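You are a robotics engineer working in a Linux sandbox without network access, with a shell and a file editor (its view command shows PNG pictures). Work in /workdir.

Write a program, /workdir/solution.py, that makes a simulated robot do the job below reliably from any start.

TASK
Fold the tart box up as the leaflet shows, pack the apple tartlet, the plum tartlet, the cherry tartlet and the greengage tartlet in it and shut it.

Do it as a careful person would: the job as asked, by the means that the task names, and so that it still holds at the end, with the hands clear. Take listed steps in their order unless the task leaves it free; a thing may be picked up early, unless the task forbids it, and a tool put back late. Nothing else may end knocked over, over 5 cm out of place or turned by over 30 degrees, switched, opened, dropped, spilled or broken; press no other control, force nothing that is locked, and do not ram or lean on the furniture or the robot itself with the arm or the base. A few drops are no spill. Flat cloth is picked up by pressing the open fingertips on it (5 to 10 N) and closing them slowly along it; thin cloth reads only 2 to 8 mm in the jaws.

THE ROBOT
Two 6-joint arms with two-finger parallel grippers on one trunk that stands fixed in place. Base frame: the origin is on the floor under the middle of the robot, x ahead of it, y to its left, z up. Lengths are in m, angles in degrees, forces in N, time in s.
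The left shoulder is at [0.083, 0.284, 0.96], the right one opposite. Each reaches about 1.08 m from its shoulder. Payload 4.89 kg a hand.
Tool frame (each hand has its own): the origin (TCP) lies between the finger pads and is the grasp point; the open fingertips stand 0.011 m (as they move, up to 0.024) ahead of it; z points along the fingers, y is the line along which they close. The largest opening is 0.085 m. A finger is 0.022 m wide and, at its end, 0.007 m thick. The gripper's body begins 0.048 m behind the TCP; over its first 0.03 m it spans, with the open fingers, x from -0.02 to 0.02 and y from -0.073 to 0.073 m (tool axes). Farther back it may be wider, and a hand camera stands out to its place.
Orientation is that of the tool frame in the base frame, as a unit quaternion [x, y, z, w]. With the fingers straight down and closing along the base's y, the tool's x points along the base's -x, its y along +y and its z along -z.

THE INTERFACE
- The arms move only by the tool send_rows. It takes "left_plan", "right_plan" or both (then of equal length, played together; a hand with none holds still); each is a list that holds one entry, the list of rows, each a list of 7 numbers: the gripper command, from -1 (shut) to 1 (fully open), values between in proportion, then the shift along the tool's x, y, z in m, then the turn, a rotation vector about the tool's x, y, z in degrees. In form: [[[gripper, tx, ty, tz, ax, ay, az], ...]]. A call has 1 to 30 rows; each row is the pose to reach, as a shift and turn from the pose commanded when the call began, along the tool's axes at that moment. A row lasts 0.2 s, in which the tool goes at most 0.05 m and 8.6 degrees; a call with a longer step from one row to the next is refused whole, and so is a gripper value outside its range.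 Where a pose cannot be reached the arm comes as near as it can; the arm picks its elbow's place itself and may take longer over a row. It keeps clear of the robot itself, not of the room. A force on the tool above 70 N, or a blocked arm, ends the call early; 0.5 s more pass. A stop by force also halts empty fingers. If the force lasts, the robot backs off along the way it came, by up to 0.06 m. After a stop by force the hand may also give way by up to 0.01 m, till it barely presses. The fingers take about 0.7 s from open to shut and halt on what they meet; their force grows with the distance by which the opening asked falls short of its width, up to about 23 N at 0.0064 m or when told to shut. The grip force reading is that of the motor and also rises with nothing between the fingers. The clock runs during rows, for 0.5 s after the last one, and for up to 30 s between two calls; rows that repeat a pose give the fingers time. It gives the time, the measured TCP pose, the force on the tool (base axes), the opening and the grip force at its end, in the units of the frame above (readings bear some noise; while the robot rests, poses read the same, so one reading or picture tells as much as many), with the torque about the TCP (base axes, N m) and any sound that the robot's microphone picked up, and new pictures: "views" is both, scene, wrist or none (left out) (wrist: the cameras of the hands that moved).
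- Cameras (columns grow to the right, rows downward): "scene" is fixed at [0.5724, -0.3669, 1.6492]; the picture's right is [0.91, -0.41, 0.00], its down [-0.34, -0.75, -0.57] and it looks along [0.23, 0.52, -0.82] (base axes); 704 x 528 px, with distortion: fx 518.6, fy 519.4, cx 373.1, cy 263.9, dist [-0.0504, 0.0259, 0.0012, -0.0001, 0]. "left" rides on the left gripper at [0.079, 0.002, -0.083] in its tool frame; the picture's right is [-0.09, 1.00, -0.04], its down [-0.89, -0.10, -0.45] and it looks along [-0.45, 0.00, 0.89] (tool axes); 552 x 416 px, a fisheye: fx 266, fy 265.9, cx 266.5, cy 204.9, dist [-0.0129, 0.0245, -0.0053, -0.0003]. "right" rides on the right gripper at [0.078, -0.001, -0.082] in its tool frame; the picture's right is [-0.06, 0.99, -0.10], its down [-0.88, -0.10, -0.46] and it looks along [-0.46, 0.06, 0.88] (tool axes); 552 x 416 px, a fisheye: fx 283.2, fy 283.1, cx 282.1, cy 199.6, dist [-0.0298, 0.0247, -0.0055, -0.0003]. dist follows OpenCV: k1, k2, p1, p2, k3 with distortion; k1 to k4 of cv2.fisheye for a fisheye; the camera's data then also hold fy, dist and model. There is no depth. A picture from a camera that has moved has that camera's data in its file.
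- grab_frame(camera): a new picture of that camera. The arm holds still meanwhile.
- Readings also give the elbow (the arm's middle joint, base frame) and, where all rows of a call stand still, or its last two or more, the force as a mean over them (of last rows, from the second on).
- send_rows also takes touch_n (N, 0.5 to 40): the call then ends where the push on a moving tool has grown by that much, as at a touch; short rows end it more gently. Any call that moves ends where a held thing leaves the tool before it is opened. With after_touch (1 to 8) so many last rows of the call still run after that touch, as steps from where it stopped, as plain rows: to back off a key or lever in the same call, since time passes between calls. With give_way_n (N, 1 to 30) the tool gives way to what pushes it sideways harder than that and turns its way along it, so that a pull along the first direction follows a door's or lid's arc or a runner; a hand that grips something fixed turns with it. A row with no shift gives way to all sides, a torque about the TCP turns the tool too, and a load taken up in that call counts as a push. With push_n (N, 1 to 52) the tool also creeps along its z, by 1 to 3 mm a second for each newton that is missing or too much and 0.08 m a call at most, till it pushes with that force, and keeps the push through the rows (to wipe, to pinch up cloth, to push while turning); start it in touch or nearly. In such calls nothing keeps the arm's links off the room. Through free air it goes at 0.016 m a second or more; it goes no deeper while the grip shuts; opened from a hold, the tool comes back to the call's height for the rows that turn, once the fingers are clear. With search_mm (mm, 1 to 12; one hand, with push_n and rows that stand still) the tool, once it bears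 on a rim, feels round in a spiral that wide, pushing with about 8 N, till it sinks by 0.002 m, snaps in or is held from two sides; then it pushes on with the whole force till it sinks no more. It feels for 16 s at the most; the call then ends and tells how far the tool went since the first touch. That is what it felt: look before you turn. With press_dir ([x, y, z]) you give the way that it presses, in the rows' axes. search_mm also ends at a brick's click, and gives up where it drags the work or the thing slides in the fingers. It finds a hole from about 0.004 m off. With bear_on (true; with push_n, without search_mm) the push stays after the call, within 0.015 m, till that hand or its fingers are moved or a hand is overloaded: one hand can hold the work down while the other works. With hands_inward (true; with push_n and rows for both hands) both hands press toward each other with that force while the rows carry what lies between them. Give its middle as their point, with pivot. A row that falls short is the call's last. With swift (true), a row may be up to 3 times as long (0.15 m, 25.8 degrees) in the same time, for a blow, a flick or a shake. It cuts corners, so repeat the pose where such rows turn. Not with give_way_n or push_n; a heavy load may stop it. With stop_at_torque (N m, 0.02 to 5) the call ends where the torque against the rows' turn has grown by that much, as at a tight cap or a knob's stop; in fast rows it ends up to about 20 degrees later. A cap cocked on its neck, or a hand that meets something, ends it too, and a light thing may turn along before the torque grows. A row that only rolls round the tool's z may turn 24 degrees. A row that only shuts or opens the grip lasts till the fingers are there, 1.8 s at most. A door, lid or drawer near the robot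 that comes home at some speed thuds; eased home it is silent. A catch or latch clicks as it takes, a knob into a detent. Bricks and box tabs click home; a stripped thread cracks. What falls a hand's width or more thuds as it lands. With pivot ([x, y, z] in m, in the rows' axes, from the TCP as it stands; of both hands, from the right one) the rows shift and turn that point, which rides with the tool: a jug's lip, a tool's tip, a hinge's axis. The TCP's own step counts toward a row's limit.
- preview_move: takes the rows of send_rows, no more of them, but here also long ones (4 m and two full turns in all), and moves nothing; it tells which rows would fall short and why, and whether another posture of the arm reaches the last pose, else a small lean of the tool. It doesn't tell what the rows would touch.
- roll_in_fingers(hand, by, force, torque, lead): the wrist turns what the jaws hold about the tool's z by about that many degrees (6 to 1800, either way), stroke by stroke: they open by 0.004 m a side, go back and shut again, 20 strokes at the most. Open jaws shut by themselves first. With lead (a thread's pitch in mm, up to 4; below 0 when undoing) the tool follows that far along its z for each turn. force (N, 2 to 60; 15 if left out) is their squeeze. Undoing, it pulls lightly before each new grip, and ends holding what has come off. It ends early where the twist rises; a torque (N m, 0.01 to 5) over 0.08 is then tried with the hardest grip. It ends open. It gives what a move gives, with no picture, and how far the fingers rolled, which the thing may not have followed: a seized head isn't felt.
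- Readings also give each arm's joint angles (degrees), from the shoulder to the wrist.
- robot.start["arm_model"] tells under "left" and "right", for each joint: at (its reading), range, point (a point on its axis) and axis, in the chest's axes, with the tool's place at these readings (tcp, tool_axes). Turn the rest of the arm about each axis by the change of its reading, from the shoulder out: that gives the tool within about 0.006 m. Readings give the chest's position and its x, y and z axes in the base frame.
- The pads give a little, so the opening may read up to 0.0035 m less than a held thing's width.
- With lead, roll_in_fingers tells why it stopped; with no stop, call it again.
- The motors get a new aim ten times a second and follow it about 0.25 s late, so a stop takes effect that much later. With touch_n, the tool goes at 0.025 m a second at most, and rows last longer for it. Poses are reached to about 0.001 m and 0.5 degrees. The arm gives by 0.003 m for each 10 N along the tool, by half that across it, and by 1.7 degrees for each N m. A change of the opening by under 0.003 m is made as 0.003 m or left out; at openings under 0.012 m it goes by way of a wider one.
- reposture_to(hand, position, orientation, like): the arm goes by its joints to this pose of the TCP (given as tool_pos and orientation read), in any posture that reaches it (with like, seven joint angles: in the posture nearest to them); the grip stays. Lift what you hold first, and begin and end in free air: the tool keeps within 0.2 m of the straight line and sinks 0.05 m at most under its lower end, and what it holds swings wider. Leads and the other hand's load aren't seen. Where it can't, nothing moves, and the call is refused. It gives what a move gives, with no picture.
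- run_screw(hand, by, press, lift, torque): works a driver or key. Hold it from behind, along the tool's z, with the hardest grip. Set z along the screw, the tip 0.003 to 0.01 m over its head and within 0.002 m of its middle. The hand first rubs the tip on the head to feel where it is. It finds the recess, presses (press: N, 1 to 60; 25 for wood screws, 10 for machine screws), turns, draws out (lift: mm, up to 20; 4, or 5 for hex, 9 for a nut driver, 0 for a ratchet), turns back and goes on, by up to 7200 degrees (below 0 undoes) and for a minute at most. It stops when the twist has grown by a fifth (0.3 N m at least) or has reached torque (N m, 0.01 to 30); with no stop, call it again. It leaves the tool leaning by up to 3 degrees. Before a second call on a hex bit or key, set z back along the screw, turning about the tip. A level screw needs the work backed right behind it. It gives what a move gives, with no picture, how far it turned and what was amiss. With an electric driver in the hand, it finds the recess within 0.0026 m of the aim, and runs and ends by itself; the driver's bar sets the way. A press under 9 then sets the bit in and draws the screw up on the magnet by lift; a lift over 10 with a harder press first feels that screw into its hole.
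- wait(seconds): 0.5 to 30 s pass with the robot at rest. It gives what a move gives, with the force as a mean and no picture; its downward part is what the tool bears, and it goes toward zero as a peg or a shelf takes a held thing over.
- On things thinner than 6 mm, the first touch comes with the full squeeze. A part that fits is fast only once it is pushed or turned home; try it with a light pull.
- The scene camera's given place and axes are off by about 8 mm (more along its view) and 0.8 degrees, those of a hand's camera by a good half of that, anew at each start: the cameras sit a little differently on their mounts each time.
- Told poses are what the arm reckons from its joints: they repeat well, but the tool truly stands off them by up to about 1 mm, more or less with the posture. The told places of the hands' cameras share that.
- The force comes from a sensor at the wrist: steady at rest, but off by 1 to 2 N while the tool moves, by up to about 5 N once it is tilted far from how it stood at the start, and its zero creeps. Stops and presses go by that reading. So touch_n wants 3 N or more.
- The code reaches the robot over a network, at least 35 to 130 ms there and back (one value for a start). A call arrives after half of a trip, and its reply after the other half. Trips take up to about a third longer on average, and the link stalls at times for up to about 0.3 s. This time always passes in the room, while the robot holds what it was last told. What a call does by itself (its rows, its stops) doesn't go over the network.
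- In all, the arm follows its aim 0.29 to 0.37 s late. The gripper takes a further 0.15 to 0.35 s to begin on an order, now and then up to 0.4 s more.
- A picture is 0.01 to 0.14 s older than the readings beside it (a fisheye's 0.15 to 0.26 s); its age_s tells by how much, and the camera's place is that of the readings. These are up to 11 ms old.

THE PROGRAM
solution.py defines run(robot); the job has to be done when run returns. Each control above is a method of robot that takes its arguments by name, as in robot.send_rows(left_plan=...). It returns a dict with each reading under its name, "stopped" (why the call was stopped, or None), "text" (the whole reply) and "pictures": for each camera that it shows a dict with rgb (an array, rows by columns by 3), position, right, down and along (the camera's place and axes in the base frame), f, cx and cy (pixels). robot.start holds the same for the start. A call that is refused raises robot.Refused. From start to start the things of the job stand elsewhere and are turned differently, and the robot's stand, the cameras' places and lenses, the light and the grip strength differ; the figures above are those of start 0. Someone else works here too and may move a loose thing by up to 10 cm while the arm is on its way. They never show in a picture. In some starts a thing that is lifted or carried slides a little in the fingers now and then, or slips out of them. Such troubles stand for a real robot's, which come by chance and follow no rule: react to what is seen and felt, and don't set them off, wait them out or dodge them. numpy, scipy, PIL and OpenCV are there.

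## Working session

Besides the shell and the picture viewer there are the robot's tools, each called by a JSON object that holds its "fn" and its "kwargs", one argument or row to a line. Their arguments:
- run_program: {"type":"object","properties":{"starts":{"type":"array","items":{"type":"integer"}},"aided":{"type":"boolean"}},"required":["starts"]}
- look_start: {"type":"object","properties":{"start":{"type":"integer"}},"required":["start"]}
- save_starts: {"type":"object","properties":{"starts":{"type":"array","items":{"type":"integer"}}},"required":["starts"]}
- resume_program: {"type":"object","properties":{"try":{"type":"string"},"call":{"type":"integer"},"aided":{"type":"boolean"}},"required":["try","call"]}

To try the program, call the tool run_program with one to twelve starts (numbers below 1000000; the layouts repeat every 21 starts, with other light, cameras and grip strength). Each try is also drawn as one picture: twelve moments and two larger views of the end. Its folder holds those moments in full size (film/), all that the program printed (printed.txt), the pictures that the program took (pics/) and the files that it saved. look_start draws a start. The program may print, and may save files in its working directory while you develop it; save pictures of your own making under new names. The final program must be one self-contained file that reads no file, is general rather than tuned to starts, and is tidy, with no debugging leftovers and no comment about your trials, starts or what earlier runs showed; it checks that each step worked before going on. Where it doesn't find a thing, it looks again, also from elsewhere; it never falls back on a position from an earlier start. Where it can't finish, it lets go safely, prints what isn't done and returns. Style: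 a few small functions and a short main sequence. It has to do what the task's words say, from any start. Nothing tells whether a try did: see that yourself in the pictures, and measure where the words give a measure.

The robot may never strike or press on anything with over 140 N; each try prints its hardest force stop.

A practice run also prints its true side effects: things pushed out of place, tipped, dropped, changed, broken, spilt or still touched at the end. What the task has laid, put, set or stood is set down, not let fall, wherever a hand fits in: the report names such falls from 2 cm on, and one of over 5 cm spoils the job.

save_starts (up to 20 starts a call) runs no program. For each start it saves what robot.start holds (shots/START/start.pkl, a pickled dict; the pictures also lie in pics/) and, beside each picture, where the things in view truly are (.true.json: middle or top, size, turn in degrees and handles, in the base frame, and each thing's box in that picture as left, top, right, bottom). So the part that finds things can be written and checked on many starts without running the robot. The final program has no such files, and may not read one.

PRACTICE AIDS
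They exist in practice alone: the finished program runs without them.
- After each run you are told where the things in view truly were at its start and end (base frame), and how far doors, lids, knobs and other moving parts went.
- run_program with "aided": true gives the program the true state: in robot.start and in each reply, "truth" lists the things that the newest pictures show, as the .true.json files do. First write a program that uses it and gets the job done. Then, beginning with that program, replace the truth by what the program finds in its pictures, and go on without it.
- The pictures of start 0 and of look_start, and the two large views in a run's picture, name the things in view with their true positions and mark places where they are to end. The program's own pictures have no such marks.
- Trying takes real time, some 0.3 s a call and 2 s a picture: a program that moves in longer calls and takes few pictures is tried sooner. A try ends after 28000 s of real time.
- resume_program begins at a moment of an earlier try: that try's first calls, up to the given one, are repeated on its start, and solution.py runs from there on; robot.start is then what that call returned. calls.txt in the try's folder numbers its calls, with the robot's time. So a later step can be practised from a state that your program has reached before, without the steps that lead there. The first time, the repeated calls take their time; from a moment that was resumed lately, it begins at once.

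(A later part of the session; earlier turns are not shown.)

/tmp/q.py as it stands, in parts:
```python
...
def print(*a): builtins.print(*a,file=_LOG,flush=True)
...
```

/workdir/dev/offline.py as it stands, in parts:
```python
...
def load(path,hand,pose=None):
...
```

View /tmp/ends.png

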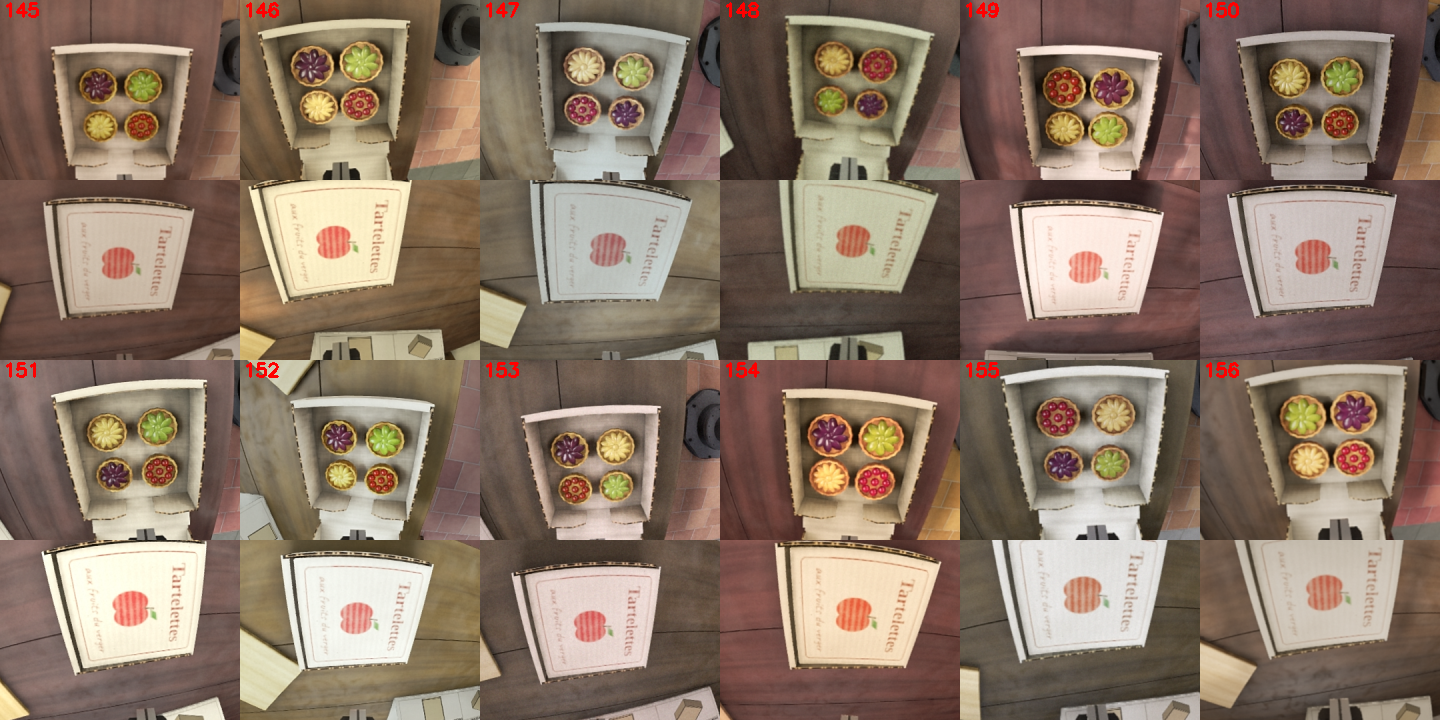

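```bash
cd /workdir && python - <<'E'
import glob,json,numpy as np,cv2
rows=[]
for d in sorted(glob.glob('runs/110_*')):
    fs=sorted(glob.glob(d+'/pics/*_right.json'))
    low=[]
    for f in fs:
        j=json.load(open(f)); p=j.get('position') or j.get('camera',{}).get('position')
        low.append((int(f.split('/')[-1][:3]),np.round(p,2).tolist()))
    print(d, len(fs), [(n,p[2]) for n,p in low if n>170])
    ims=[cv2.resize(cv2.imread(f'{d}/pics/{n:03d}_right.png'),(138,104),interpolation=cv2.INTER_AREA) for n,p in low if n>170 and p[2]<0.95]
    ims=(ims+[np.zeros((104,138,3),np.uint8)]*10)[:10]
    r=np.hstack(ims); cv2.putText(r,d[-3:],(3,16),0,.6,(0,0,255),2); rows.append(r)
cv2.imwrite('/tmp/picks.png',np.vstack(rows))
E
```

```text
runs/110_start145 25 [(233, 0.99), (234, 1.06), (235, 0.9), (257, 0.99), (259, 1.06), (260, 0.9), (282, 0.99), (283, 1.05), (284, 0.9), (313, 0.98), (314, 0.99), (315, 1.05), (316, 0.9), (339, 0.99), (340, 0.99), (358, 0.99)]
runs/110_start146 25 [(232, 0.99), (233, 1.05), (234, 0.91), (257, 0.99), (259, 1.05), (260, 0.91), (283, 0.99), (284, 1.05), (285, 0.91), (305, 0.98), (307, 0.98), (308, 1.05), (309, 0.9), (329, 0.99), (330, 0.98), (348, 0.99)]
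runs/110_start147 26 [(192, 0.98), (200, 0.98), (272, 0.98), (274, 1.05), (275, 0.9), (300, 0.98), (301, 1.05), (302, 0.9), (323, 0.98), (324, 1.05), (325, 0.9), (343, 0.98), (344, 0.98), (345, 1.05), (347, 0.9), (369, 0.99), (370, 0.98), (377, 0.98), (394, 0.98)]
runs/110_start148 28 [(238, 0.99), (239, 1.06), (241, 0.91), (245, 0.99), (246, 1.06), (247, 0.91), (285, 0.99), (286, 1.06), (287, 0.91), (304, 0.99), (305, 1.06), (307, 0.91), (327, 0.99), (328, 0.99), (329, 1.06), (330, 0.91), (347, 0.99), (348, 0.99), (365, 0.99)]
runs/110_start149 26 [(235, 0.99), (236, 1.07), (237, 0.91), (269, 0.99), (270, 1.06), (271, 0.91), (294, 0.99), (295, 1.06), (296, 0.91), (319, 0.99), (320, 0.99), (321, 1.06), (322, 0.91), (352, 0.99), (353, 0.99), (361, 0.99), (378, 0.99)]
runs/110_start150 25 [(171, 0.99), (179, 0.99), (255, 0.99), (256, 1.06), (257, 0.91), (277, 0.99), (278, 1.05), (280, 0.91), (297, 0.99), (298, 1.06), (299, 0.91), (328, 0.98), (329, 0.99), (330, 1.06), (331, 0.9), (352, 0.99), (353, 0.99), (371, 0.99)]
runs/110_start151 32 [(233, 0.98), (234, 1.05), (235, 0.89), (252, 0.98), (253, 1.05), (254, 0.89), (259, 0.98), (260, 1.05), (261, 0.89), (273, 0.98), (274, 1.05), (275, 0.89), (303, 0.97), (305, 0.98), (306, 1.05), (307, 0.88), (319, 0.97), (320, 0.98), (321, 1.05), (322, 0.89), (338, 0.98), (339, 0.98), (356, 0.98)]
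runs/110_start152 32 [(181, 0.98), (189, 0.99), (264, 0.98), (265, 1.03), (266, 0.9), (284, 0.98), (285, 1.03), (287, 0.9), (303, 0.98), (304, 1.03), (305, 0.91), (321, 0.98), (322, 1.03), (323, 0.9), (343, 0.98), (344, 0.98), (345, 1.03), (346, 0.92), (368, 0.98), (369, 1.03), (370, 0.9), (390, 0.98), (391, 0.98), (399, 0.97), (416, 0.98)]
runs/110_start153 25 [(236, 0.98), (237, 1.05), (238, 0.9), (260, 0.98), (261, 1.05), (263, 0.9), (292, 0.98), (293, 1.05), (294, 0.9), (315, 0.97), (317, 0.98), (318, 1.05), (319, 0.9), (346, 0.98), (347, 0.98), (365, 0.98)]
runs/110_start154 28 [(233, 0.99), (234, 1.05), (235, 0.91), (239, 1.0), (241, 1.05), (242, 0.91), (264, 0.99), (265, 1.05), (266, 0.91), (289, 0.99), (290, 1.06), (291, 0.91), (313, 0.99), (314, 1.0), (315, 1.05), (316, 0.91), (336, 0.99), (338, 0.99), (355, 0.99)]
runs/110_start155 25 [(178, 0.98), (250, 0.98), (251, 1.05), (253, 0.89), (276, 0.98), (277, 1.04), (278, 0.9), (304, 0.98), (305, 1.05), (306, 0.89), (326, 0.97), (327, 0.98), (328, 1.05), (329, 0.89), (353, 0.98), (354, 0.98), (372, 0.98)]
runs/110_start156 29 [(236, 0.98), (237, 1.04), (238, 0.9), (243, 0.98), (244, 1.04), (245, 0.9), (271, 0.98), (273, 1.04), (274, 0.89), (298, 0.98), (299, 1.04), (300, 0.9), (319, 0.97), (320, 0.98), (321, 1.04), (323, 0.89), (353, 0.98), (354, 0.98), (361, 0.98), (379, 0.98)]
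```

```bash
cd /workdir && sed -n 1,450p solution.py
```

```text
"""Folds a tart box from its flat blank, packs four tartlets in it and shuts it.

Lengths are in mm, angles in degrees and forces in N. The box's frame has its origin on the table
under the middle of the base, with y toward the lid. A hand's pose is six numbers: the place of
the fingertips, the bearing of the hand's camera, and the lean of the wrist toward x and y.
"""
import cv2
import numpy as np
from scipy.ndimage import distance_transform_edt, gaussian_filter, gaussian_filter1d, map_coordinates
from scipy.optimize import least_squares
from scipy.spatial.transform import Rotation

UP = np.array([0.0, 0.0, 1.0])
CARD = 3.0
CRUST = 3.5
BOARD_TOP = 12.0


class Trouble(Exception):
    """A step could not be done."""


# ---------------------------------------------------------------- geometry

def sin(degrees):
    return np.sin(np.radians(degrees))


def cos(degrees):
    return np.cos(np.radians(degrees))


def heading(degrees):
    return np.array([cos(degrees), sin(degrees)])


def turn(vector):
    return Rotation.from_rotvec(vector, degrees=True).as_matrix()


class Frame:
    """An upright frame on the table."""

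    def __init__(self, x, y, z, yaw):
        self.origin = np.array([x, y, z], float)
        self.yaw = (yaw + 180) % 360 - 180
        self.axes = turn(UP * yaw)

    def world(self, points):
        return np.asarray(points) @ self.axes.T + self.origin

    def local(self, points):
        return (np.asarray(points) - self.origin) @ self.axes

    def at(self, x, y, yaw=0):
        return Frame(*self.world([x, y, 0]), self.yaw + yaw)

    def pose(self, x, y, z, camera, lean_x=0, lean_y=0):
        lean = self.axes[:2, :2] @ [lean_x, lean_y]
        return np.r_[self.world([x, y, z]), camera + self.yaw, lean]


def shifted(pose, shift):
    return pose + np.r_[shift, 0, 0, 0]


def raised(pose, height):
    return shifted(pose, UP * height)


def trace(corners, z, spacing=5):
    """Points along an anticlockwise outline, with their outward normals."""
    points, normals = [], []
    for a, b in zip(np.array(corners[:-1], float), np.array(corners[1:], float)):
        length = np.linalg.norm(b - a)
        count = int(length / spacing)
        for share in np.arange(1, count) / max(count, 1):
            points.append([*(a + (b - a) * share), z])
            normals.append([(b - a)[1] / length, (a - b)[0] / length, 0])
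    return np.array([points, normals])


def mirrored(half):
    return [(-x, y) for x, y in half[::-1]] + half


FRONT_EDGE = [(27, -190.5), (27, -193.5), (60, -193.5), (60, -190.5), (73.5, -190.5), (76.5, -142)]
SIDE_EDGE = [(81.5, -140), (118, -140), (128.5, -121), (128.5, -81), (130, -81), (130, 81), (128.5, 81),
             (128.5, 121), (118, 140), (81.5, 140)]
LID_EDGE = [(75, 141), (91, 148), (100, 158), (109, 172), (117.5, 189), (117.5, 271), (75, 286), (70, 293),
            (58.5, 337)]
HALF = FRONT_EDGE + SIDE_EDGE + LID_EDGE
BLANK = trace(HALF[-1:] + mirrored(HALF), CARD)
FRONT = trace(mirrored(FRONT_EDGE), CARD)
LID = trace(LID_EDGE + mirrored(LID_EDGE)[:len(LID_EDGE)], CARD)
TRAY = trace(mirrored([(79.5, -86), (79.5, 80)]), 53)
WALLS = trace([(77.5, 79.5)] + mirrored([(77.5, -75.5), (77.5, 79.5)]), 53)
BOARD = trace([(80, 102)] + mirrored([(80, -102), (80, 102)]), BOARD_TOP)


# ---------------------------------------------------------------- moving

def finger_length(width):
    """How far the fingertips stand ahead of the TCP at this opening."""
    return 24 - 55 * (1 - np.sqrt(1 - ((width / 2 - 6) / 56) ** 2))


def tool_axes(pose):
    return turn([-pose[5], pose[4], 0]) @ turn(UP * pose[3]) @ np.diag([1, -1, -1])


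class Link:
    """The robot, with its newest readings and a count of the clicks that it has heard."""

    def __init__(self, robot):
        self.robot, self.reply, self.clicks = robot, robot.start, 0

    def call(self, control, **arguments):
        self.reply = {**self.reply, **getattr(self.robot, control)(**arguments)}
        self.clicks += self.reply["text"].count("click")
        return self.reply


class Hand:
    """One arm. It keeps track of the commanded pose, since rows count from there."""

    def __init__(self, link, side):
        self.link, self.side = link, side
        self.sign = 1 if side == "left" else -1
        self.shoulder = np.add(link.reply["arm_model"][side]["point"][0], link.reply["chest position"]) * 1000
        self.aside = np.array([480, 560 * self.sign, 1080, 180, 0, 0.0])
        self.width = min(self.read("opening") * 1000, 85)
        self.mount, self.tare = np.zeros(6), np.zeros(3)
        self.tcp, self.axes = self.measured()

    def read(self, name):
        return np.array(self.link.reply[f"{self.side}_{name}"])

    def measured(self):
        return self.read("tool_pos") * 1000, Rotation.from_quat(self.read("orientation")).as_matrix()

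    @property
    def tip(self):
        """Where the fingertips are measured to be."""
        tcp, axes = self.measured()
        return tcp + axes[:, 2] * finger_length(self.width)

    @property
    def force(self):
        return self.read("wrist_force") - self.tare

    @property
    def pose(self):
        """The commanded pose."""
        wrist = -self.axes[:, 2]
        lean = np.degrees(wrist[:2] / np.sinc(np.arccos(min(wrist[2], 1)) / np.pi))
        x, y, _ = turn([lean[1], -lean[0], 0]) @ self.axes[:, 0]
        return np.r_[self.tcp - wrist * finger_length(self.width), np.degrees(np.arctan2(y, x)), lean]

    def posture(self, poses):
        """The bearing of the arm at these poses, and how much farther it could stretch."""
        lean = np.linalg.norm(poses[..., 4:], axis=-1, keepdims=True) + 1e-9
        wrist = np.concatenate([poses[..., 4:] / lean * sin(lean), cos(lean)], -1)
        x, y, z = np.moveaxis(poses[..., :3] + 266 * wrist - self.shoulder, -1, 0)
        radius = np.sqrt(np.maximum(x ** 2 + y ** 2 - 134 ** 2, 1))
        bearing = np.degrees(np.arctan2(y, x) + self.sign * np.arctan2(134, radius))
        pitch = np.arctan2(wrist[..., 0] * cos(bearing) + wrist[..., 1] * sin(bearing), wrist[..., 2])
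        return bearing, 808 - np.hypot(radius - 100 * np.cos(pitch), z + 100 * np.sin(pitch))

    def feasible(self, pose):
        """The pose within the wrist's range of turn, leaning toward the shoulder if it is too far off."""
        pose = pose.copy()
        for _ in range(90):
            bearing, slack = self.posture(pose)
            if slack > 0:
                break
            pose[4:] -= heading(bearing) / 2
        pose[3] = (pose[3] - bearing) % 360 + bearing
        return pose

    def play(self, track, options):
        """Sends one call's rows; returns why it stopped, if it did."""
        rows = []
        for pose in track:
            axes = tool_axes(pose)
            tcp = pose[:3] - axes[:, 2] * finger_length(self.width)
            spin = Rotation.from_matrix(self.axes.T @ axes).as_rotvec(degrees=True)
            rows.append([float(v) for v in (self.width / 42.5 - 1, *((tcp - self.tcp) @ self.axes / 1000), *spin)])
        reply = self.link.call("send_rows", **{f"{self.side}_plan": [rows]}, **options)
        fell_short = reply["stopped"] or "short by" in reply["text"]
        self.tcp, self.axes = self.measured() if fell_short else (tcp, axes)
        return reply["stopped"] or ""

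    def rows_through(self, poses, step):
        """The way from where the hand is through these poses, cut into lengths that a row can take."""
        track = [self.feasible(self.pose)]
        for pose in map(self.feasible, poses):
            change = pose - track[-1]
            rows = max(np.linalg.norm(change[:3]) / step, np.linalg.norm(change[3:]) / 7, 1)
            track += list(np.linspace(track[-1], pose, int(np.ceil(rows - 1e-6)) + 1)[1:])
        return track[1:]

    def move(self, *poses, width=None, step=45, dwell=0, **options):
        """Goes through the poses in straight lines; returns False if a touch ended that early."""
        poses = poses or (self.pose,)
        self.width = self.width if width is None else width
        track = self.rows_through(poses + poses[-1:] * dwell, step)
        while track:
            done, stopped = 30, self.play(track[:30], options)
            if "as much as was asked" in stopped:
                return False
            if "left the tool" in stopped:
                done = np.argmin([np.linalg.norm(pose[:3] - self.tip) for pose in track[:30]])
            elif stopped:
                raise Trouble(f"the {self.side} hand was {stopped}")
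            track = self.rows_through(track[done:], step)
        return True

    def hover(self, *poses, **options):
        """Moves to a place in free air, settles and zeroes its reckoning of pose and force there."""
        self.move(*poses, dwell=3, **options)
        self.tcp, self.axes = self.measured()
        self.tare = self.read("wrist_force")

    def look(self, *poses, width=0):
        self.hover(*poses, width=width, views="wrist")
        return View(self)

    def viewpoint(self, target, distance):
        """The pose, turned as the target pose is, from which the camera sees that at this distance."""
        pose = target.copy()
        for _ in range(45):
            pose[:3] = target[:3] - tool_axes(pose) @ [79 - 0.17 * distance, 0, distance - 107]
            bearing, slack = self.posture(pose)
            if slack > 5:
                break
            pose[4:] -= heading(bearing)
        return pose

    def wait(self, seconds):
        self.link.call("wait", seconds=seconds)

    def press(self, direction, force):
        """Feeds along the direction until it pushes with this force; returns whether it does."""
        for _ in range(7):
            lacking = force + self.force @ direction
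            if abs(lacking) < 2:
                return True
            self.move(shifted(self.pose, direction * np.clip(lacking / 2.5, -5, 5)), dwell=2)
        return False

    def pin(self, spot):
        """Holds the card down at this spot with shut fingers."""
        spot = raised(spot, np.abs(tool_axes(spot)[2, :2]) @ [11, 7])
        self.move(raised(spot, 8), width=0, step=20)
        self.move(raised(spot, -2), step=5)
        inward = np.r_[-0.2 * heading(self.posture(spot)[0]), -0.98]  # the arm gives outward under load
        self.move(dwell=8, push_n=44, bear_on=True, press_dir=[float(v) for v in inward @ self.axes])
        self.tcp, self.axes = self.measured()


# ---------------------------------------------------------------- seeing

class View:
    """The newest picture from a hand's fisheye camera."""

    def __init__(self, hand):
        self.hand, self.picture = hand, hand.link.reply["pictures"][hand.side]
        self.tip, self.tool, self.width = hand.tip, hand.measured()[1], hand.width

    def camera(self):
        """The camera's place and axes, with the error of its mount taken out."""
        axes = np.array([self.picture[name] for name in ("right", "down", "along")]).T
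        place = np.array(self.picture["position"]) * 1000 + axes @ self.hand.mount[:3]
        return place, axes @ turn(self.hand.mount[3:])

    def rays(self, points):
        place, axes = self.camera()
        return (points - place) @ axes

    def behind_fingers(self, points):
        eye = (self.camera()[0] - self.tip) @ self.tool
        rays = (points - self.tip) @ self.tool - eye
        crossing = eye + rays * (eye[0] - 13) / np.maximum(-rays[..., :1], 1)
        aside = np.abs(crossing[..., 1]) - self.width / 2
        return (crossing[..., 2] < 4) & (aside > -2) & (aside < 10 - 0.58 * crossing[..., 2])

    def colours(self, points):
        """The colours seen at these points; NaN where they are out of sight."""
        picture = self.picture
        x, y, z = np.moveaxis(self.rays(points), -1, 0)
        radius = np.hypot(x, y) + 1e-9
        angle = np.arctan2(radius, z)
        scale = angle * np.polyval([*picture["dist"][::-1], 1], angle ** 2) / radius
        scale[(angle > 1.1) | self.behind_fingers(points)] = 1e6
        pixel = [picture["cy"] + picture["fy"] * y * scale, picture["cx"] + picture["f"] * x * scale]
        planes = np.moveaxis(picture["rgb"], -1, 0).astype(np.float32)
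        return np.stack([map_coordinates(p, pixel, order=1, cval=np.nan) for p in planes], -1)


def grid(x_range, y_range, z, step):
    x, y = np.meshgrid(np.arange(*x_range, step), np.arange(*y_range, step), indexing="ij")
    return np.stack([x, y, np.full(x.shape, z)], -1).astype(float)


def brightness(colours):
    return np.log(colours.mean(-1) + 8)


def slopes(image, blur):
    """The picture's gradient, with strong edges counting no more than clear ones."""
    slope = np.nan_to_num([gaussian_filter(image, blur, order) for order in ((1, 0), (0, 1))]) * blur
    return np.moveaxis(slope / np.sqrt((slope ** 2).sum(0) + 0.1 ** 2), 0, -1)


def correlate(image, kernel):
    return cv2.filter2D(image, -1, kernel, borderType=cv2.BORDER_CONSTANT)


def search(views, outline, table_z, yaws, within):
    """Where, within a part of the table, a light shape with this outline fits best: score and frame."""
    step = 4
    cells = grid((300, 1300), (-650, 900), table_z + outline[0, 0, 2], step)
    field = sum(slopes(brightness(view.colours(cells)), 1.5) for view in views).astype(np.float32)
    field[~within(cells)] = 0
    size = int(np.linalg.norm(outline[0, :, :2], axis=1).max() / step) + 1
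    best = (-np.inf, None)
    for yaw in yaws:
        points, normals = outline[:, :, :2] @ turn(UP * yaw)[:2, :2].T
        kernel = np.zeros((2 * size + 1, 2 * size + 1, 2), np.float32)
        np.add.at(kernel, tuple(np.round(points / step).astype(int).T + size), -normals)
        score = sum(correlate(field[..., k], kernel[..., k]) for k in (0, 1))
        if score.max() > best[0]:
            best = (score.max(), Frame(*cells.reshape(-1, 3)[score.argmax(), :2], table_z, yaw))
    return best


def edges(view, frame, outline, span):
    """For each point of the outline, the nearest step from light to dark, and whether it is clear."""
    offsets = np.arange(-span - 3, span + 3.1, 0.25)
    lines = frame.world(outline[0][:, None] + offsets[:, None] * outline[1][:, None])
    grey = (view.colours(lines).mean(-1) + 8) ** 1.5
    fall = np.nan_to_num(-gaussian_filter1d(grey, 4, axis=1, order=1))[:, 12:-12]
    rows, at = np.arange(len(fall)), fall.argmax(1) + 12
    clear = (grey[rows, at - 12] > 1.5 * grey[rows, at + 12]) & (np.abs(offsets[at]) < span)
    return lines[rows, at], clear


def fit(views, frame, outline, spans=(14, 5, 3), calibrate=False):
    """Fits the outline to the pictures; returns its frame and the share of it that was seen.

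    With calibrate, the errors of the cameras' mounts are fitted too."""
    hands = list(dict.fromkeys(view.hand for view in views)) if calibrate else []
    usual = np.r_[frame.origin[:2], frame.yaw, 0, np.zeros(6 * len(hands))]
    spread = [100, 100, 100, 1] + [5, 5, 5, 0.5, 0.5, 0.5] * len(hands)

    def misses(values):
        trial = Frame(*values[:2], frame.origin[2], values[2])
        for hand, mount in zip(hands, values[4:].reshape(-1, 6)):
            hand.mount = mount
        found = []
        for view, (rays, clear) in zip(views, sightings):
            place, axes = view.camera()
            place, rays = trial.local(place), rays @ axes.T @ trial.axes
            hits = place + rays * ((outline[0, :, 2] - place[2]) / rays[:, 2])[:, None]
            found.append((((hits - outline[0]) * outline[1]).sum(1) - values[3])[clear])
        return np.concatenate(found)

    def costs(values):
        found = misses(values) * 4 / span
        return np.r_[np.sign(found) * np.sqrt(np.log1p(found ** 2)) * span / 4, (values - usual) / spread]

    for span in spans:
        sightings = [edges(view, frame, outline, span) for view in views]
        sightings = [(view.rays(points), clear) for view, (points, clear) in zip(views, sightings)]
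        start = np.concatenate([frame.origin[:2], [frame.yaw, 0]] + [hand.mount for hand in hands])
        values = start + least_squares(lambda change: costs(start + change), np.zeros(len(start))).x
        share = (np.abs(misses(values)) < 2).sum() / (outline.shape[1] * len(views))
        frame = Frame(*values[:2], frame.origin[2], values[2])
    return frame, share


def typical_colour(view, frame, outline, offset):
    """The median colour this far outside an outline."""
    colours = view.colours(frame.world(outline[0] + offset * outline[1]))
    return np.ma.median(np.ma.masked_invalid(colours), axis=0).filled(np.nan)


def beside(blank, cells, gap):
    return (np.abs(blank.local(cells)[..., :2] - [0, 72]) > [130 + gap, 265 + gap]).any(-1)


def on_board(board, cells, gap):
    return (np.abs(board.local(cells)[..., :2]) < BOARD[0, :, :2].max(0) + gap).all(-1)


def tartlet_likeness(image):
    """For each pixel of 1 mm, how clearly it lies amid a pattern of fruit with a rim on all four sides."""
    slope = np.nan_to_num([gaussian_filter(np.log(image + 20), (1, 1, 0), order) for order in ((1, 0, 0), (0, 1, 0))])
    slope = (slope / np.sqrt((slope ** 2).sum((0, 3), keepdims=True) + 0.08 ** 2)).astype(np.float32)
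    offsets = np.mgrid[-32:33, -32:33]
    distance = np.hypot(*offsets) + 1e-9
    sides = []
    for bearing in range(0, 360, 90):
        energy = 0
        for radius in range(20, 30):
            arc = np.maximum(1 - np.abs(distance - radius), 0) * (np.tensordot(heading(bearing), offsets, 1) > 0)
            step = sum(correlate(slope[k], arc * offsets[k] / distance / arc.sum()) for k in (0, 1))
            energy = energy + (step ** 2).sum(-1)
        sides.append(energy)
    middle = distance < 16
    return np.prod(sides, 0) ** 0.25 * correlate(np.sqrt((slope ** 2).sum((0, 3))), middle / middle.sum())


def find_tartlets(view, cells):
    """The cells of this 1 mm grid at which the tops of tartlets are seen, the clearest first."""
    score, tops = tartlet_likeness(view.colours(cells)), []
    while score.max() > 0.8:
        tops.append(cells.reshape(-1, 3)[score.argmax()])
        score[np.linalg.norm(cells - tops[-1], axis=-1) < 45] = 0
    return tops


def circles(radii):
    return radii[:, None, None] * np.c_[heading(np.arange(0, 360, 5)).T, np.zeros(72)]


def shows_fruit(view, top):
    """Whether the tartlet shows its ring of fruit rather than its smooth underside."""
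    return np.nanmean(np.abs(np.diff(brightness(view.colours(top + circles(np.arange(14, 20))))))) > 0.04


def fit_rim(view, top):
    """A tartlet's exact top and its diameter, from the step between its filling and its light rim."""
    centres, radii = grid((-5, 6), (-5, 6), 0, 1).reshape(-1, 3) + top, np.arange(18, 30, 0.25)
    rise = gaussian_filter1d(brightness(view.colours(centres[:, None, None] + circles(radii))), 3, axis=1, order=1)
    centre, radius = np.unravel_index(np.nansum(rise, 2).argmax(), rise.shape[:2])
    return centres[centre], 2 * (radii[radius] + CRUST)


def find_board(views, table_z, spot, within):
    _, board = search(views, BOARD, table_z, range(0, 180, 5),
                      lambda cells: within(cells) & (np.linalg.norm(cells - spot, axis=-1) < 220))
    return fit(views, board, BOARD, spans=(12, 8))[0]


def colour_steps(image):
    """For each row, how much of its length shows a step in colour across it."""
    step = gaussian_filter1d(np.log(image + 8), 1.5, axis=0, order=1)
    seen = np.isfinite(step[..., 0])
```

```bash
cd /workdir && sed -n 450,800p solution.py
```

```text
    seen = np.isfinite(step[..., 0])
    step = np.nan_to_num(step - 0.75 * step.mean(-1, keepdims=True))
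    step /= np.sqrt((step ** 2).sum(-1, keepdims=True) + 0.015 ** 2)
    return np.linalg.norm(gaussian_filter1d(step, 15, axis=1), axis=-1).sum(1) / (seen.sum(1) + 40)


def find_table_edge(views, blank, board):
    """A frame on the table's near edge: a straight step in colour, short of the board, with even wood behind."""
    best = (-np.inf, None)
    for yaw in np.arange(-14, 14.1, 0.5):
        frame = Frame(0, 150, blank.origin[2], yaw)
        cells = frame.world(grid((420, frame.local(board.origin)[0]), (-600, 450), 0, 3))
        bare = beside(blank, cells, 12) & ~on_board(board, cells, 25)
        steps = sum(colour_steps(np.where(bare[..., None], view.colours(cells), np.nan)) for view in views)
        score = np.correlate(steps, np.r_[1, 0, 0, 0, [-0.1] * 10])
        if score.max() > best[0]:
            best = (score.max(), frame.at(420 + 3 * score.argmax(), 0))
    return best[1]


class Room:
    """The free room on the table, between its edge, the board and what stands at the back."""

    def __init__(self, views, edge, blank, board):
        self.edge = edge
        self.cells = grid((200, 1300), (-600, 800), blank.origin[2], 5)
        depth = self.edge.local(self.cells)[..., 0]
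        taken = (depth > 500) | (self.cells[..., 1] > 790)
        for view in views:
            table, card = (brightness(typical_colour(view, blank, BLANK, offset)) for offset in (20, -10))
            light = gaussian_filter(brightness(view.colours(self.cells)), 1) > 0.55 * table + 0.45 * card
            taken |= light & (depth > 330) & beside(blank, self.cells, 12)
        taken |= on_board(board, self.cells, 5)
        self.clearances = 5 * (distance_transform_edt(~taken) - distance_transform_edt(taken))

    def clearance(self, spots):
        """How far these spots, given as x + iy, are from the nearest thing."""
        spots = (spots - complex(*self.cells[0, 0, :2])) / 5
        return map_coordinates(self.clearances, [spots.real, spots.imag], order=0, mode="nearest")

    def depth(self, spots):
        """How far these spots lie inside the table's edge."""
        return ((spots - complex(*self.edge.origin[:2])) / complex(*heading(self.edge.yaw))).real


# ---------------------------------------------------------------- planning where the blank is to lie
# Here a place is a pair of complex numbers: the box's origin, and its turn as a unit number.

CENTRE = 60j
GYRATION = 170
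RIM = BLANK[0, ::5, :2] @ [1, 1j]
# Edges that both fingers can push on: middle, inward direction, opening.
PUSH_EDGES = [(side * 130 + y * 1j, -side, 85) for side in (1, -1) for y in (-68, -35, 0, 35, 68)]
PUSH_EDGES += [(117.5 + 230j, -1, 56), (-117.5 + 230j, 1, 56), (-193.5j, 1j, 85), (337j, -1j, 85)]


def place_of(frame):
    return np.array([complex(*frame.origin[:2])]), np.array([complex(*heading(frame.yaw))])


def slack(hand, table_z, places, spot, z, lean):
    """The arm's spare reach at a pose that is given in the box's frame."""
    spots, leans = places[0] + places[1] * spot, places[1] * lean
    level = np.zeros(spots.shape)
    return hand.posture(np.stack([spots.real, spots.imag, level + table_z + z, level, leans.real, leans.imag], -1))[1]


def prying_margin(bench, places, spot):
    """A panel that ends level with the table's edge cannot be pried up."""
    return 2.5 * (np.abs(bench.room.depth(places[0] + places[1] * spot) - 3.5) - 12)


def folding_margins(bench, places):
    """By how much these places meet each need of folding the tray."""
    room, z, (origins, turns) = bench.room, bench.box.origin[2], places
    skew = np.angle(turns / complex(*heading(room.edge.yaw)), deg=True)
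    elbow_room = np.array([-200j, 75 - 195j, -75 - 195j, 115 - 125j, 155 + 35j])
    return np.array([3 * (9 - np.abs(skew)),
                     room.depth(origins) - 60,
                     prying_margin(bench, places, -130 - 25j),
                     room.clearance(origins[:, None] + turns[:, None] * elbow_room).min(1) - 25,
                     slack(bench.left, z, places, 120 + 35j, 40, 12),
                     slack(bench.right, z, places, 106 - 121j, 14, -5 - 12j),
                     slack(bench.right, z, places, -79j, 80, 0)])


def shortfall(margins):
    return (np.maximum(20 - margins, 0) + 3 * np.maximum(5 - margins, 0)).sum(0)


def tray_places(bench):
    """Places nearby, square to the table's edge."""
    edge = bench.room.edge
    y = edge.local(bench.box.origin)[1]
    origins = edge.world(grid((60, 200), (y - 200, y + 120), 0, 5))[..., :2].reshape(-1, 2) @ [1, 1j]
    return origins, np.full(len(origins), complex(*heading(edge.yaw)))


def tray_clearance(bench, places):
    return bench.room.clearance(places[0][:, None] + places[1][:, None] * (TRAY[0, :, :2] @ [1, 1j])).min(1)


def best_place(bench, places, margins):
    best = (shortfall(np.array(margins)) + np.abs(places[0] - place_of(bench.box)[0]) / 20).argmin()
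    return Frame(places[0][best].real, places[0][best].imag, bench.box.origin[2], bench.room.edge.yaw)


def packing_place(bench):
    """Where both hands reach the lid, and the right hand reaches into the tray."""
    places, z = tray_places(bench), bench.box.origin[2]
    clearance = tray_clearance(bench, places)
    return best_place(bench, places, [(bench.room.depth(places[0]) - 40) / 4, clearance / 4, 2 * (clearance - 20),
                                      prying_margin(bench, places, -117.5 + 215j),
                                      slack(bench.left, z, places, 104 + 255j, 35, 12),
                                      slack(bench.right, z, places, 178j, 5, -25j),
                                      slack(bench.right, z, places, 10 + 15j, 80, 0)])


def resting_place(bench):
    """Where the box stands well inside the table's edge."""
    places = tray_places(bench)
    return best_place(bench, places, [bench.room.depth(places[0]) - 100, tray_clearance(bench, places) - 20])


def random_pushes(random, count):
    """Pushes under which the blank stays on both fingers, with its motion in its own frame."""
    middle, inward, width = np.array(PUSH_EDGES)[random.integers(len(PUSH_EDGES), size=count)].T
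    force = inward * np.exp(1j * np.radians(random.uniform(-15, 15, count)))
    arm = middle + 1j * inward * (width.real / 2 - 12) * random.uniform(-1, 1, count) - CENTRE
    curvature = (np.conj(arm) * force).imag / GYRATION ** 2
    length = random.uniform(0.15, 1, count) ** 2 * np.minimum(330, 1.3 / np.abs(curvature))
    turns = np.exp(1j * (curvature * length)[:, None] * np.linspace(0, 1, 11))
    origins = CENTRE + (turns - 1) * (force / (1j * curvature))[:, None] - turns * CENTRE
    return middle, inward, width.real, origins, turns


def push_risks(bench, middle, inward, origins, turns):
    """How badly each push crowds other things, the table's edge or the reach, and if it needs the right hand."""
    room = bench.room
    crowding = 15 - room.clearance(origins[..., None] + turns[..., None] * RIM).min(-1)
    tipping = 45 - room.depth(origins + turns * CENTRE)
    risks = [series.max(1) - np.maximum(series[:, 0], 0) for series in (crowding, tipping)]
    behind = middle[:, None] - inward[:, None] * np.r_[24, [11] * 10]
    for aside in (-50j, 50j):
        finger = origins + turns * (behind + aside * inward[:, None])
        depth = room.depth(finger)
        onto_table = (np.diff(depth) > 0) & (depth[:, :-1] < 5) & (depth[:, 1:] > -28)
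        risks += [28 - room.clearance(finger).min(1), 100 * onto_table.any(1)]
    lean = 15 * inward * ((turns[:, 5] * inward).real < 0)
    left, right = (3 - slack(hand, bench.box.origin[2], (origins, turns), behind, 40, lean[:, None]).min(1)
                   for hand in (bench.left, bench.right))
    return np.maximum(risks + [np.minimum(left, right)], 0).sum(0), left > np.maximum(right, 0)


def plan_push(bench, random):
    """The first push of a short series that brings the blank to where both hands can fold it."""
    places, spent, firsts, best = place_of(bench.box), np.zeros(1), None, (np.inf, None)
    for _ in range(8):
        parents = random.integers(len(spent), size=12000)
        middle, inward, width, origins, turns = random_pushes(random, len(parents))
        origins, turns = places[0][parents, None] + places[1][parents, None] * origins, places[1][parents, None] * turns
        risks, by_right = push_risks(bench, middle, inward, origins, turns)
        if firsts is None:
            hands = np.where(by_right, bench.right, bench.left)
            firsts, first = list(zip(hands, middle, inward, width, origins, turns)), np.arange(len(parents))
        else:
            first = first[parents]
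        places = np.array([origins[:, -1], turns[:, -1]])
        spent = spent[parents] + 12 + 8 * risks + 6 * by_right
        cost = spent + shortfall(folding_margins(bench, places))
        best = min(best, (cost.min(), first[cost.argmin()]))
        order = np.argsort(cost)
        cells = np.round(places[:, order] * [[1 / 30], [6]]).T.copy().view(float)
        keep = order[np.sort(np.unique(cells, axis=0, return_index=True)[1])[:50]]
        places, spent, first = places[:, keep], spent[keep], first[keep]
        if spent.min() + 12 >= best[0]:
            break
    return firsts[best[1]]


# ---------------------------------------------------------------- finding and placing the blank

class Bench:
    """The two hands, and what is known of the things on the table."""

    def __init__(self, robot):
        self.link = Link(robot)
        self.left, self.right = Hand(self.link, "left"), Hand(self.link, "right")
        self.box = self.board = self.room = self.all_upright = None
        self.snags = []  # where the fingers met something on their way down to a tartlet
        self.losses = 0  # how many times in a row a tartlet has left the fingers

    def locate(self, hand, outline, target, distance):
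        """Finds the box anew by a part of its outline, from farther off if need be."""
        for farther in (0, 60, 120):
            view = hand.look(hand.viewpoint(target, distance + farther))
            box, share = fit([view], self.box, outline)
            if share < 0.7:
                _, guess = search([view], outline, self.box.origin[2], self.box.yaw + np.arange(-90, 91, 3),
                                  lambda cells: ~beside(self.box, cells, 200))
                box, share = max((box, share), fit([view], guess, outline), key=lambda found: found[1])
            if share > 0.45:
                self.box = box
                return view
        raise Trouble("the box cannot be made out")


def survey(bench):
    """Finds the blank, the table's height, the board and the free room."""
    left, right = bench.left, bench.right
    for height in (1050, 1150):
        views = [hand.look(np.array([x, y, height, 180, lean, 0.0]))
                 for hand, x, y in ((left, 700, 330), (right, 760, -240)) for lean in (8, -20)]
        _, blank = max((search(views, BLANK, z, range(0, 360, 4), lambda cells: cells[..., 1] > -400)
                        for z in range(700, 781, 20)), key=lambda found: found[0])
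        blank, share = fit(views[1:2], blank, BLANK, spans=(20, 10))
        tops = find_tartlets(views[-1], grid((550, 1200), (-600, 200), blank.origin[2] + 30, 1))
        if share > 0.3 and tops:
            break
    else:
        raise Trouble("the blank or the tartlets are not to be seen")
    right.move(right.aside)
    left.hover(blank.pose(0, 20, 40, 180 - blank.yaw))
    if left.move(raised(left.pose, -75), touch_n=4) or not left.press(-UP, 5):
        raise Trouble("the table is not where it seemed to be")
    blank.origin[2] = left.tip[2] - CARD
    bench.box, _ = fit(views, blank, BLANK, calibrate=True)
    bench.board = find_board(views[2:], blank.origin[2], np.median(tops[:3], 0),
                             lambda cells: beside(bench.box, cells, 15))
    bench.room = Room(views, find_table_edge(views[::2], bench.box, bench.board), bench.box, bench.board)


def push(bench, hand, middle, inward, width, origins, turns):
    """Pushes the blank by an edge, with both fingers, through these places."""
    fingers = middle + inward * np.add.outer([0, -35], [1j * (width / 2 + 7), -1j * (width / 2 + 7)]).ravel()
    overhang = -bench.room.depth(origins[:, None] + turns[:, None] * fingers).max(1)
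    levels = bench.box.origin[2] - np.clip(overhang / 2 - 6, 0, 10)  # the card sags beyond the table's edge
    toward_robot = (turns[len(turns) // 2] * inward).real < 0
    lean = 15 * toward_robot

    def behind(index, gap, height):
        way = turns[index] * inward
        spot = origins[index] + turns[index] * middle - way * (11 * cos(lean) + gap)
        return np.array([spot.real, spot.imag, levels[index] + 11 * sin(lean) + height,
                         np.angle(way if toward_robot else -way, deg=True), lean * way.real, lean * way.imag])

    if hand is bench.right:
        bench.left.move(bench.left.aside)
    hand.hover(behind(0, 13, 100), behind(0, 13, 25), width=width)
    if hand.move(behind(0, 13, 0.5), touch_n=7):
        if hand.move(*(behind(index, 0, 0.5) for index in range(len(turns))), touch_n=15):
            hand.move(behind(-1, 5, 3))
    hand.move(raised(hand.pose, 80))
    if hand is bench.right:
        hand.move(hand.aside)
    bench.box = Frame(origins[-1].real, origins[-1].imag, bench.box.origin[2], np.angle(turns[-1], deg=True))


def hold_blank(bench, view):
    """Calibrates the cameras on the blank and pins it; returns whether it was still in its place."""
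    left, right, box = bench.left, bench.right, bench.box
    views = [view, left.look(left.viewpoint(box.pose(0, 200, 0, 90), 260)),
             right.look(right.viewpoint(box.pose(0, -100, 0, 270, 0, -12), 260)),
             right.look(right.viewpoint(box.pose(0, -45, 0, 180, 0, -30), 230))]
    box, _ = fit(views, box, BLANK, calibrate=True)
    right.hover(box.pose(0, -45, 50, 180, 0, -30))
    right.pin(box.pose(0, -45, CARD, 180, 0, -30))
    bench.box = box
    bench.locate(left, BLANK[:, BLANK[0, :, 1] > 0], box.pose(0, 150, 0, 90), 260)
    return np.linalg.norm(bench.box.origin - box.origin) < 12


def lay_out(bench):
    """Pushes the blank to where both hands can work on it, and holds it down there."""
    for pushes in range(16):
        view = bench.locate(bench.left, BLANK, bench.box.pose(0, 70, 0, 180 - bench.box.yaw), 380)
        if folding_margins(bench, place_of(bench.box)).min() < -1.5 * pushes:
            push(bench, *plan_push(bench, np.random.default_rng(pushes)))
        elif hold_blank(bench, view):
            return
        else:
            bench.right.hover(raised(bench.right.pose, 100), bench.right.aside)
    raise Trouble("the blank could not be brought within reach of both hands")


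# ---------------------------------------------------------------- folding the tray
# A hinge is a frame on a crease, with x pointing along the flat panel.

def prying(hinge, radius, camera, lean, angle):
    """The pose in which the sides of the fingers hold a panel's edge at this angle.

    One finger lifts the edge a little by friction; the other stays low, takes it over and leans in under it."""
    roll = np.interp(angle, [0, 4], [0, 6])
    twist = np.interp(angle, [4, 6], [-4, 4])
    lean = np.interp(angle, [6, 18], [0, lean])
    x, z = radius * heading(angle) + 11 * heading(-lean)
    return hinge.pose(x, 11 * sin(twist), z - 15.5 * sin(roll), camera + twist, lean, roll)


def pry_up(hand, hinge, length, lean, angle):
    """Raises a flat panel by its edge; returns the hinge as felt."""
    outward, camera = hinge.axes[:, 0], 180 if abs(hinge.yaw) < 45 else 0
    start = prying(hinge, length + 7, camera, lean, 0)
    for force in (13, 16, 19, 22):
        hand.hover(raised(start, 70), raised(start, 5), width=24)
        hand.move(raised(start, -2.5), dwell=2)
        if hand.force[2] < 1.5:  # the fingers are beyond the table's edge
            hand.move(raised(start, -0.5))
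        hand.move(shifted(hand.pose, -10 * outward), step=4, dwell=2)
        if hand.press(-outward, force):
            felt = hinge.at((hand.tip - start[:3]) @ outward + 7, 0)
            radius = length + (hand.pose[:3] - hand.tip) @ outward
            hand.move(*(prying(felt, radius, camera, lean, a) for a in range(0, 21, 2)), dwell=3)
            if hand.force @ outward > 4:
                hand.move(*(prying(felt, radius, camera, lean, a) for a in range(25, angle + 1, 5)), dwell=3)
                hand.move(shifted(hand.pose, 30 * outward + 10 * UP))
                return felt
        hand.move(shifted(hand.pose, 30 * outward + 10 * UP))
    raise Trouble("a panel slips off the fingers")


def fold_over(hand, hinge, length, camera, angle):
    """Folds a raised panel well past the upright and holds it there, since it springs back."""
    def behind(a):
        if a <= 90:
            x = length * cos(a) + 1.5 * sin(a) - np.interp(a, [40, 70], [4, 0])
            z = max(length * sin(a) - np.interp(a, [60, 90], [14, 8]), 2)
        else:
            x, z = (length - 8) * heading(a) + 1.5 * heading(a - 90)
        return hinge.pose(x + 7, 0, z + CARD / 2, camera, 10)

    start = shifted(behind(15), 12 * hinge.axes[:, 0])
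    hand.hover(raised(start, 40), start, width=0)
    hand.move(*map(behind, np.linspace(15, angle, angle // 8)), step=8, dwell=2)
    hand.wait(5)
    folded = np.linalg.norm(hand.force) > 1
    hand.move(*map(behind, np.linspace(angle, angle * 0.55, 5)), raised(behind(angle * 0.55), 50))
    if not folded:
        raise Trouble("a panel was not folded over")


def fold_panel(hand, hinge, length, camera, angle, aside=0):
    """Pries a panel up in line with the hand that holds the card, and folds it over clear of that hand."""
    hinge = pry_up(hand, hinge, length, 18, 55)
    fold_over(hand, hinge.at(0, aside), length, camera, angle)


def fold_sides(bench):
    for side in (1, -1):
        fold_panel(bench.left, bench.box.at(side * 79, -25, 90 - side * 90), 51, side * 90, 159, side * 60)
```

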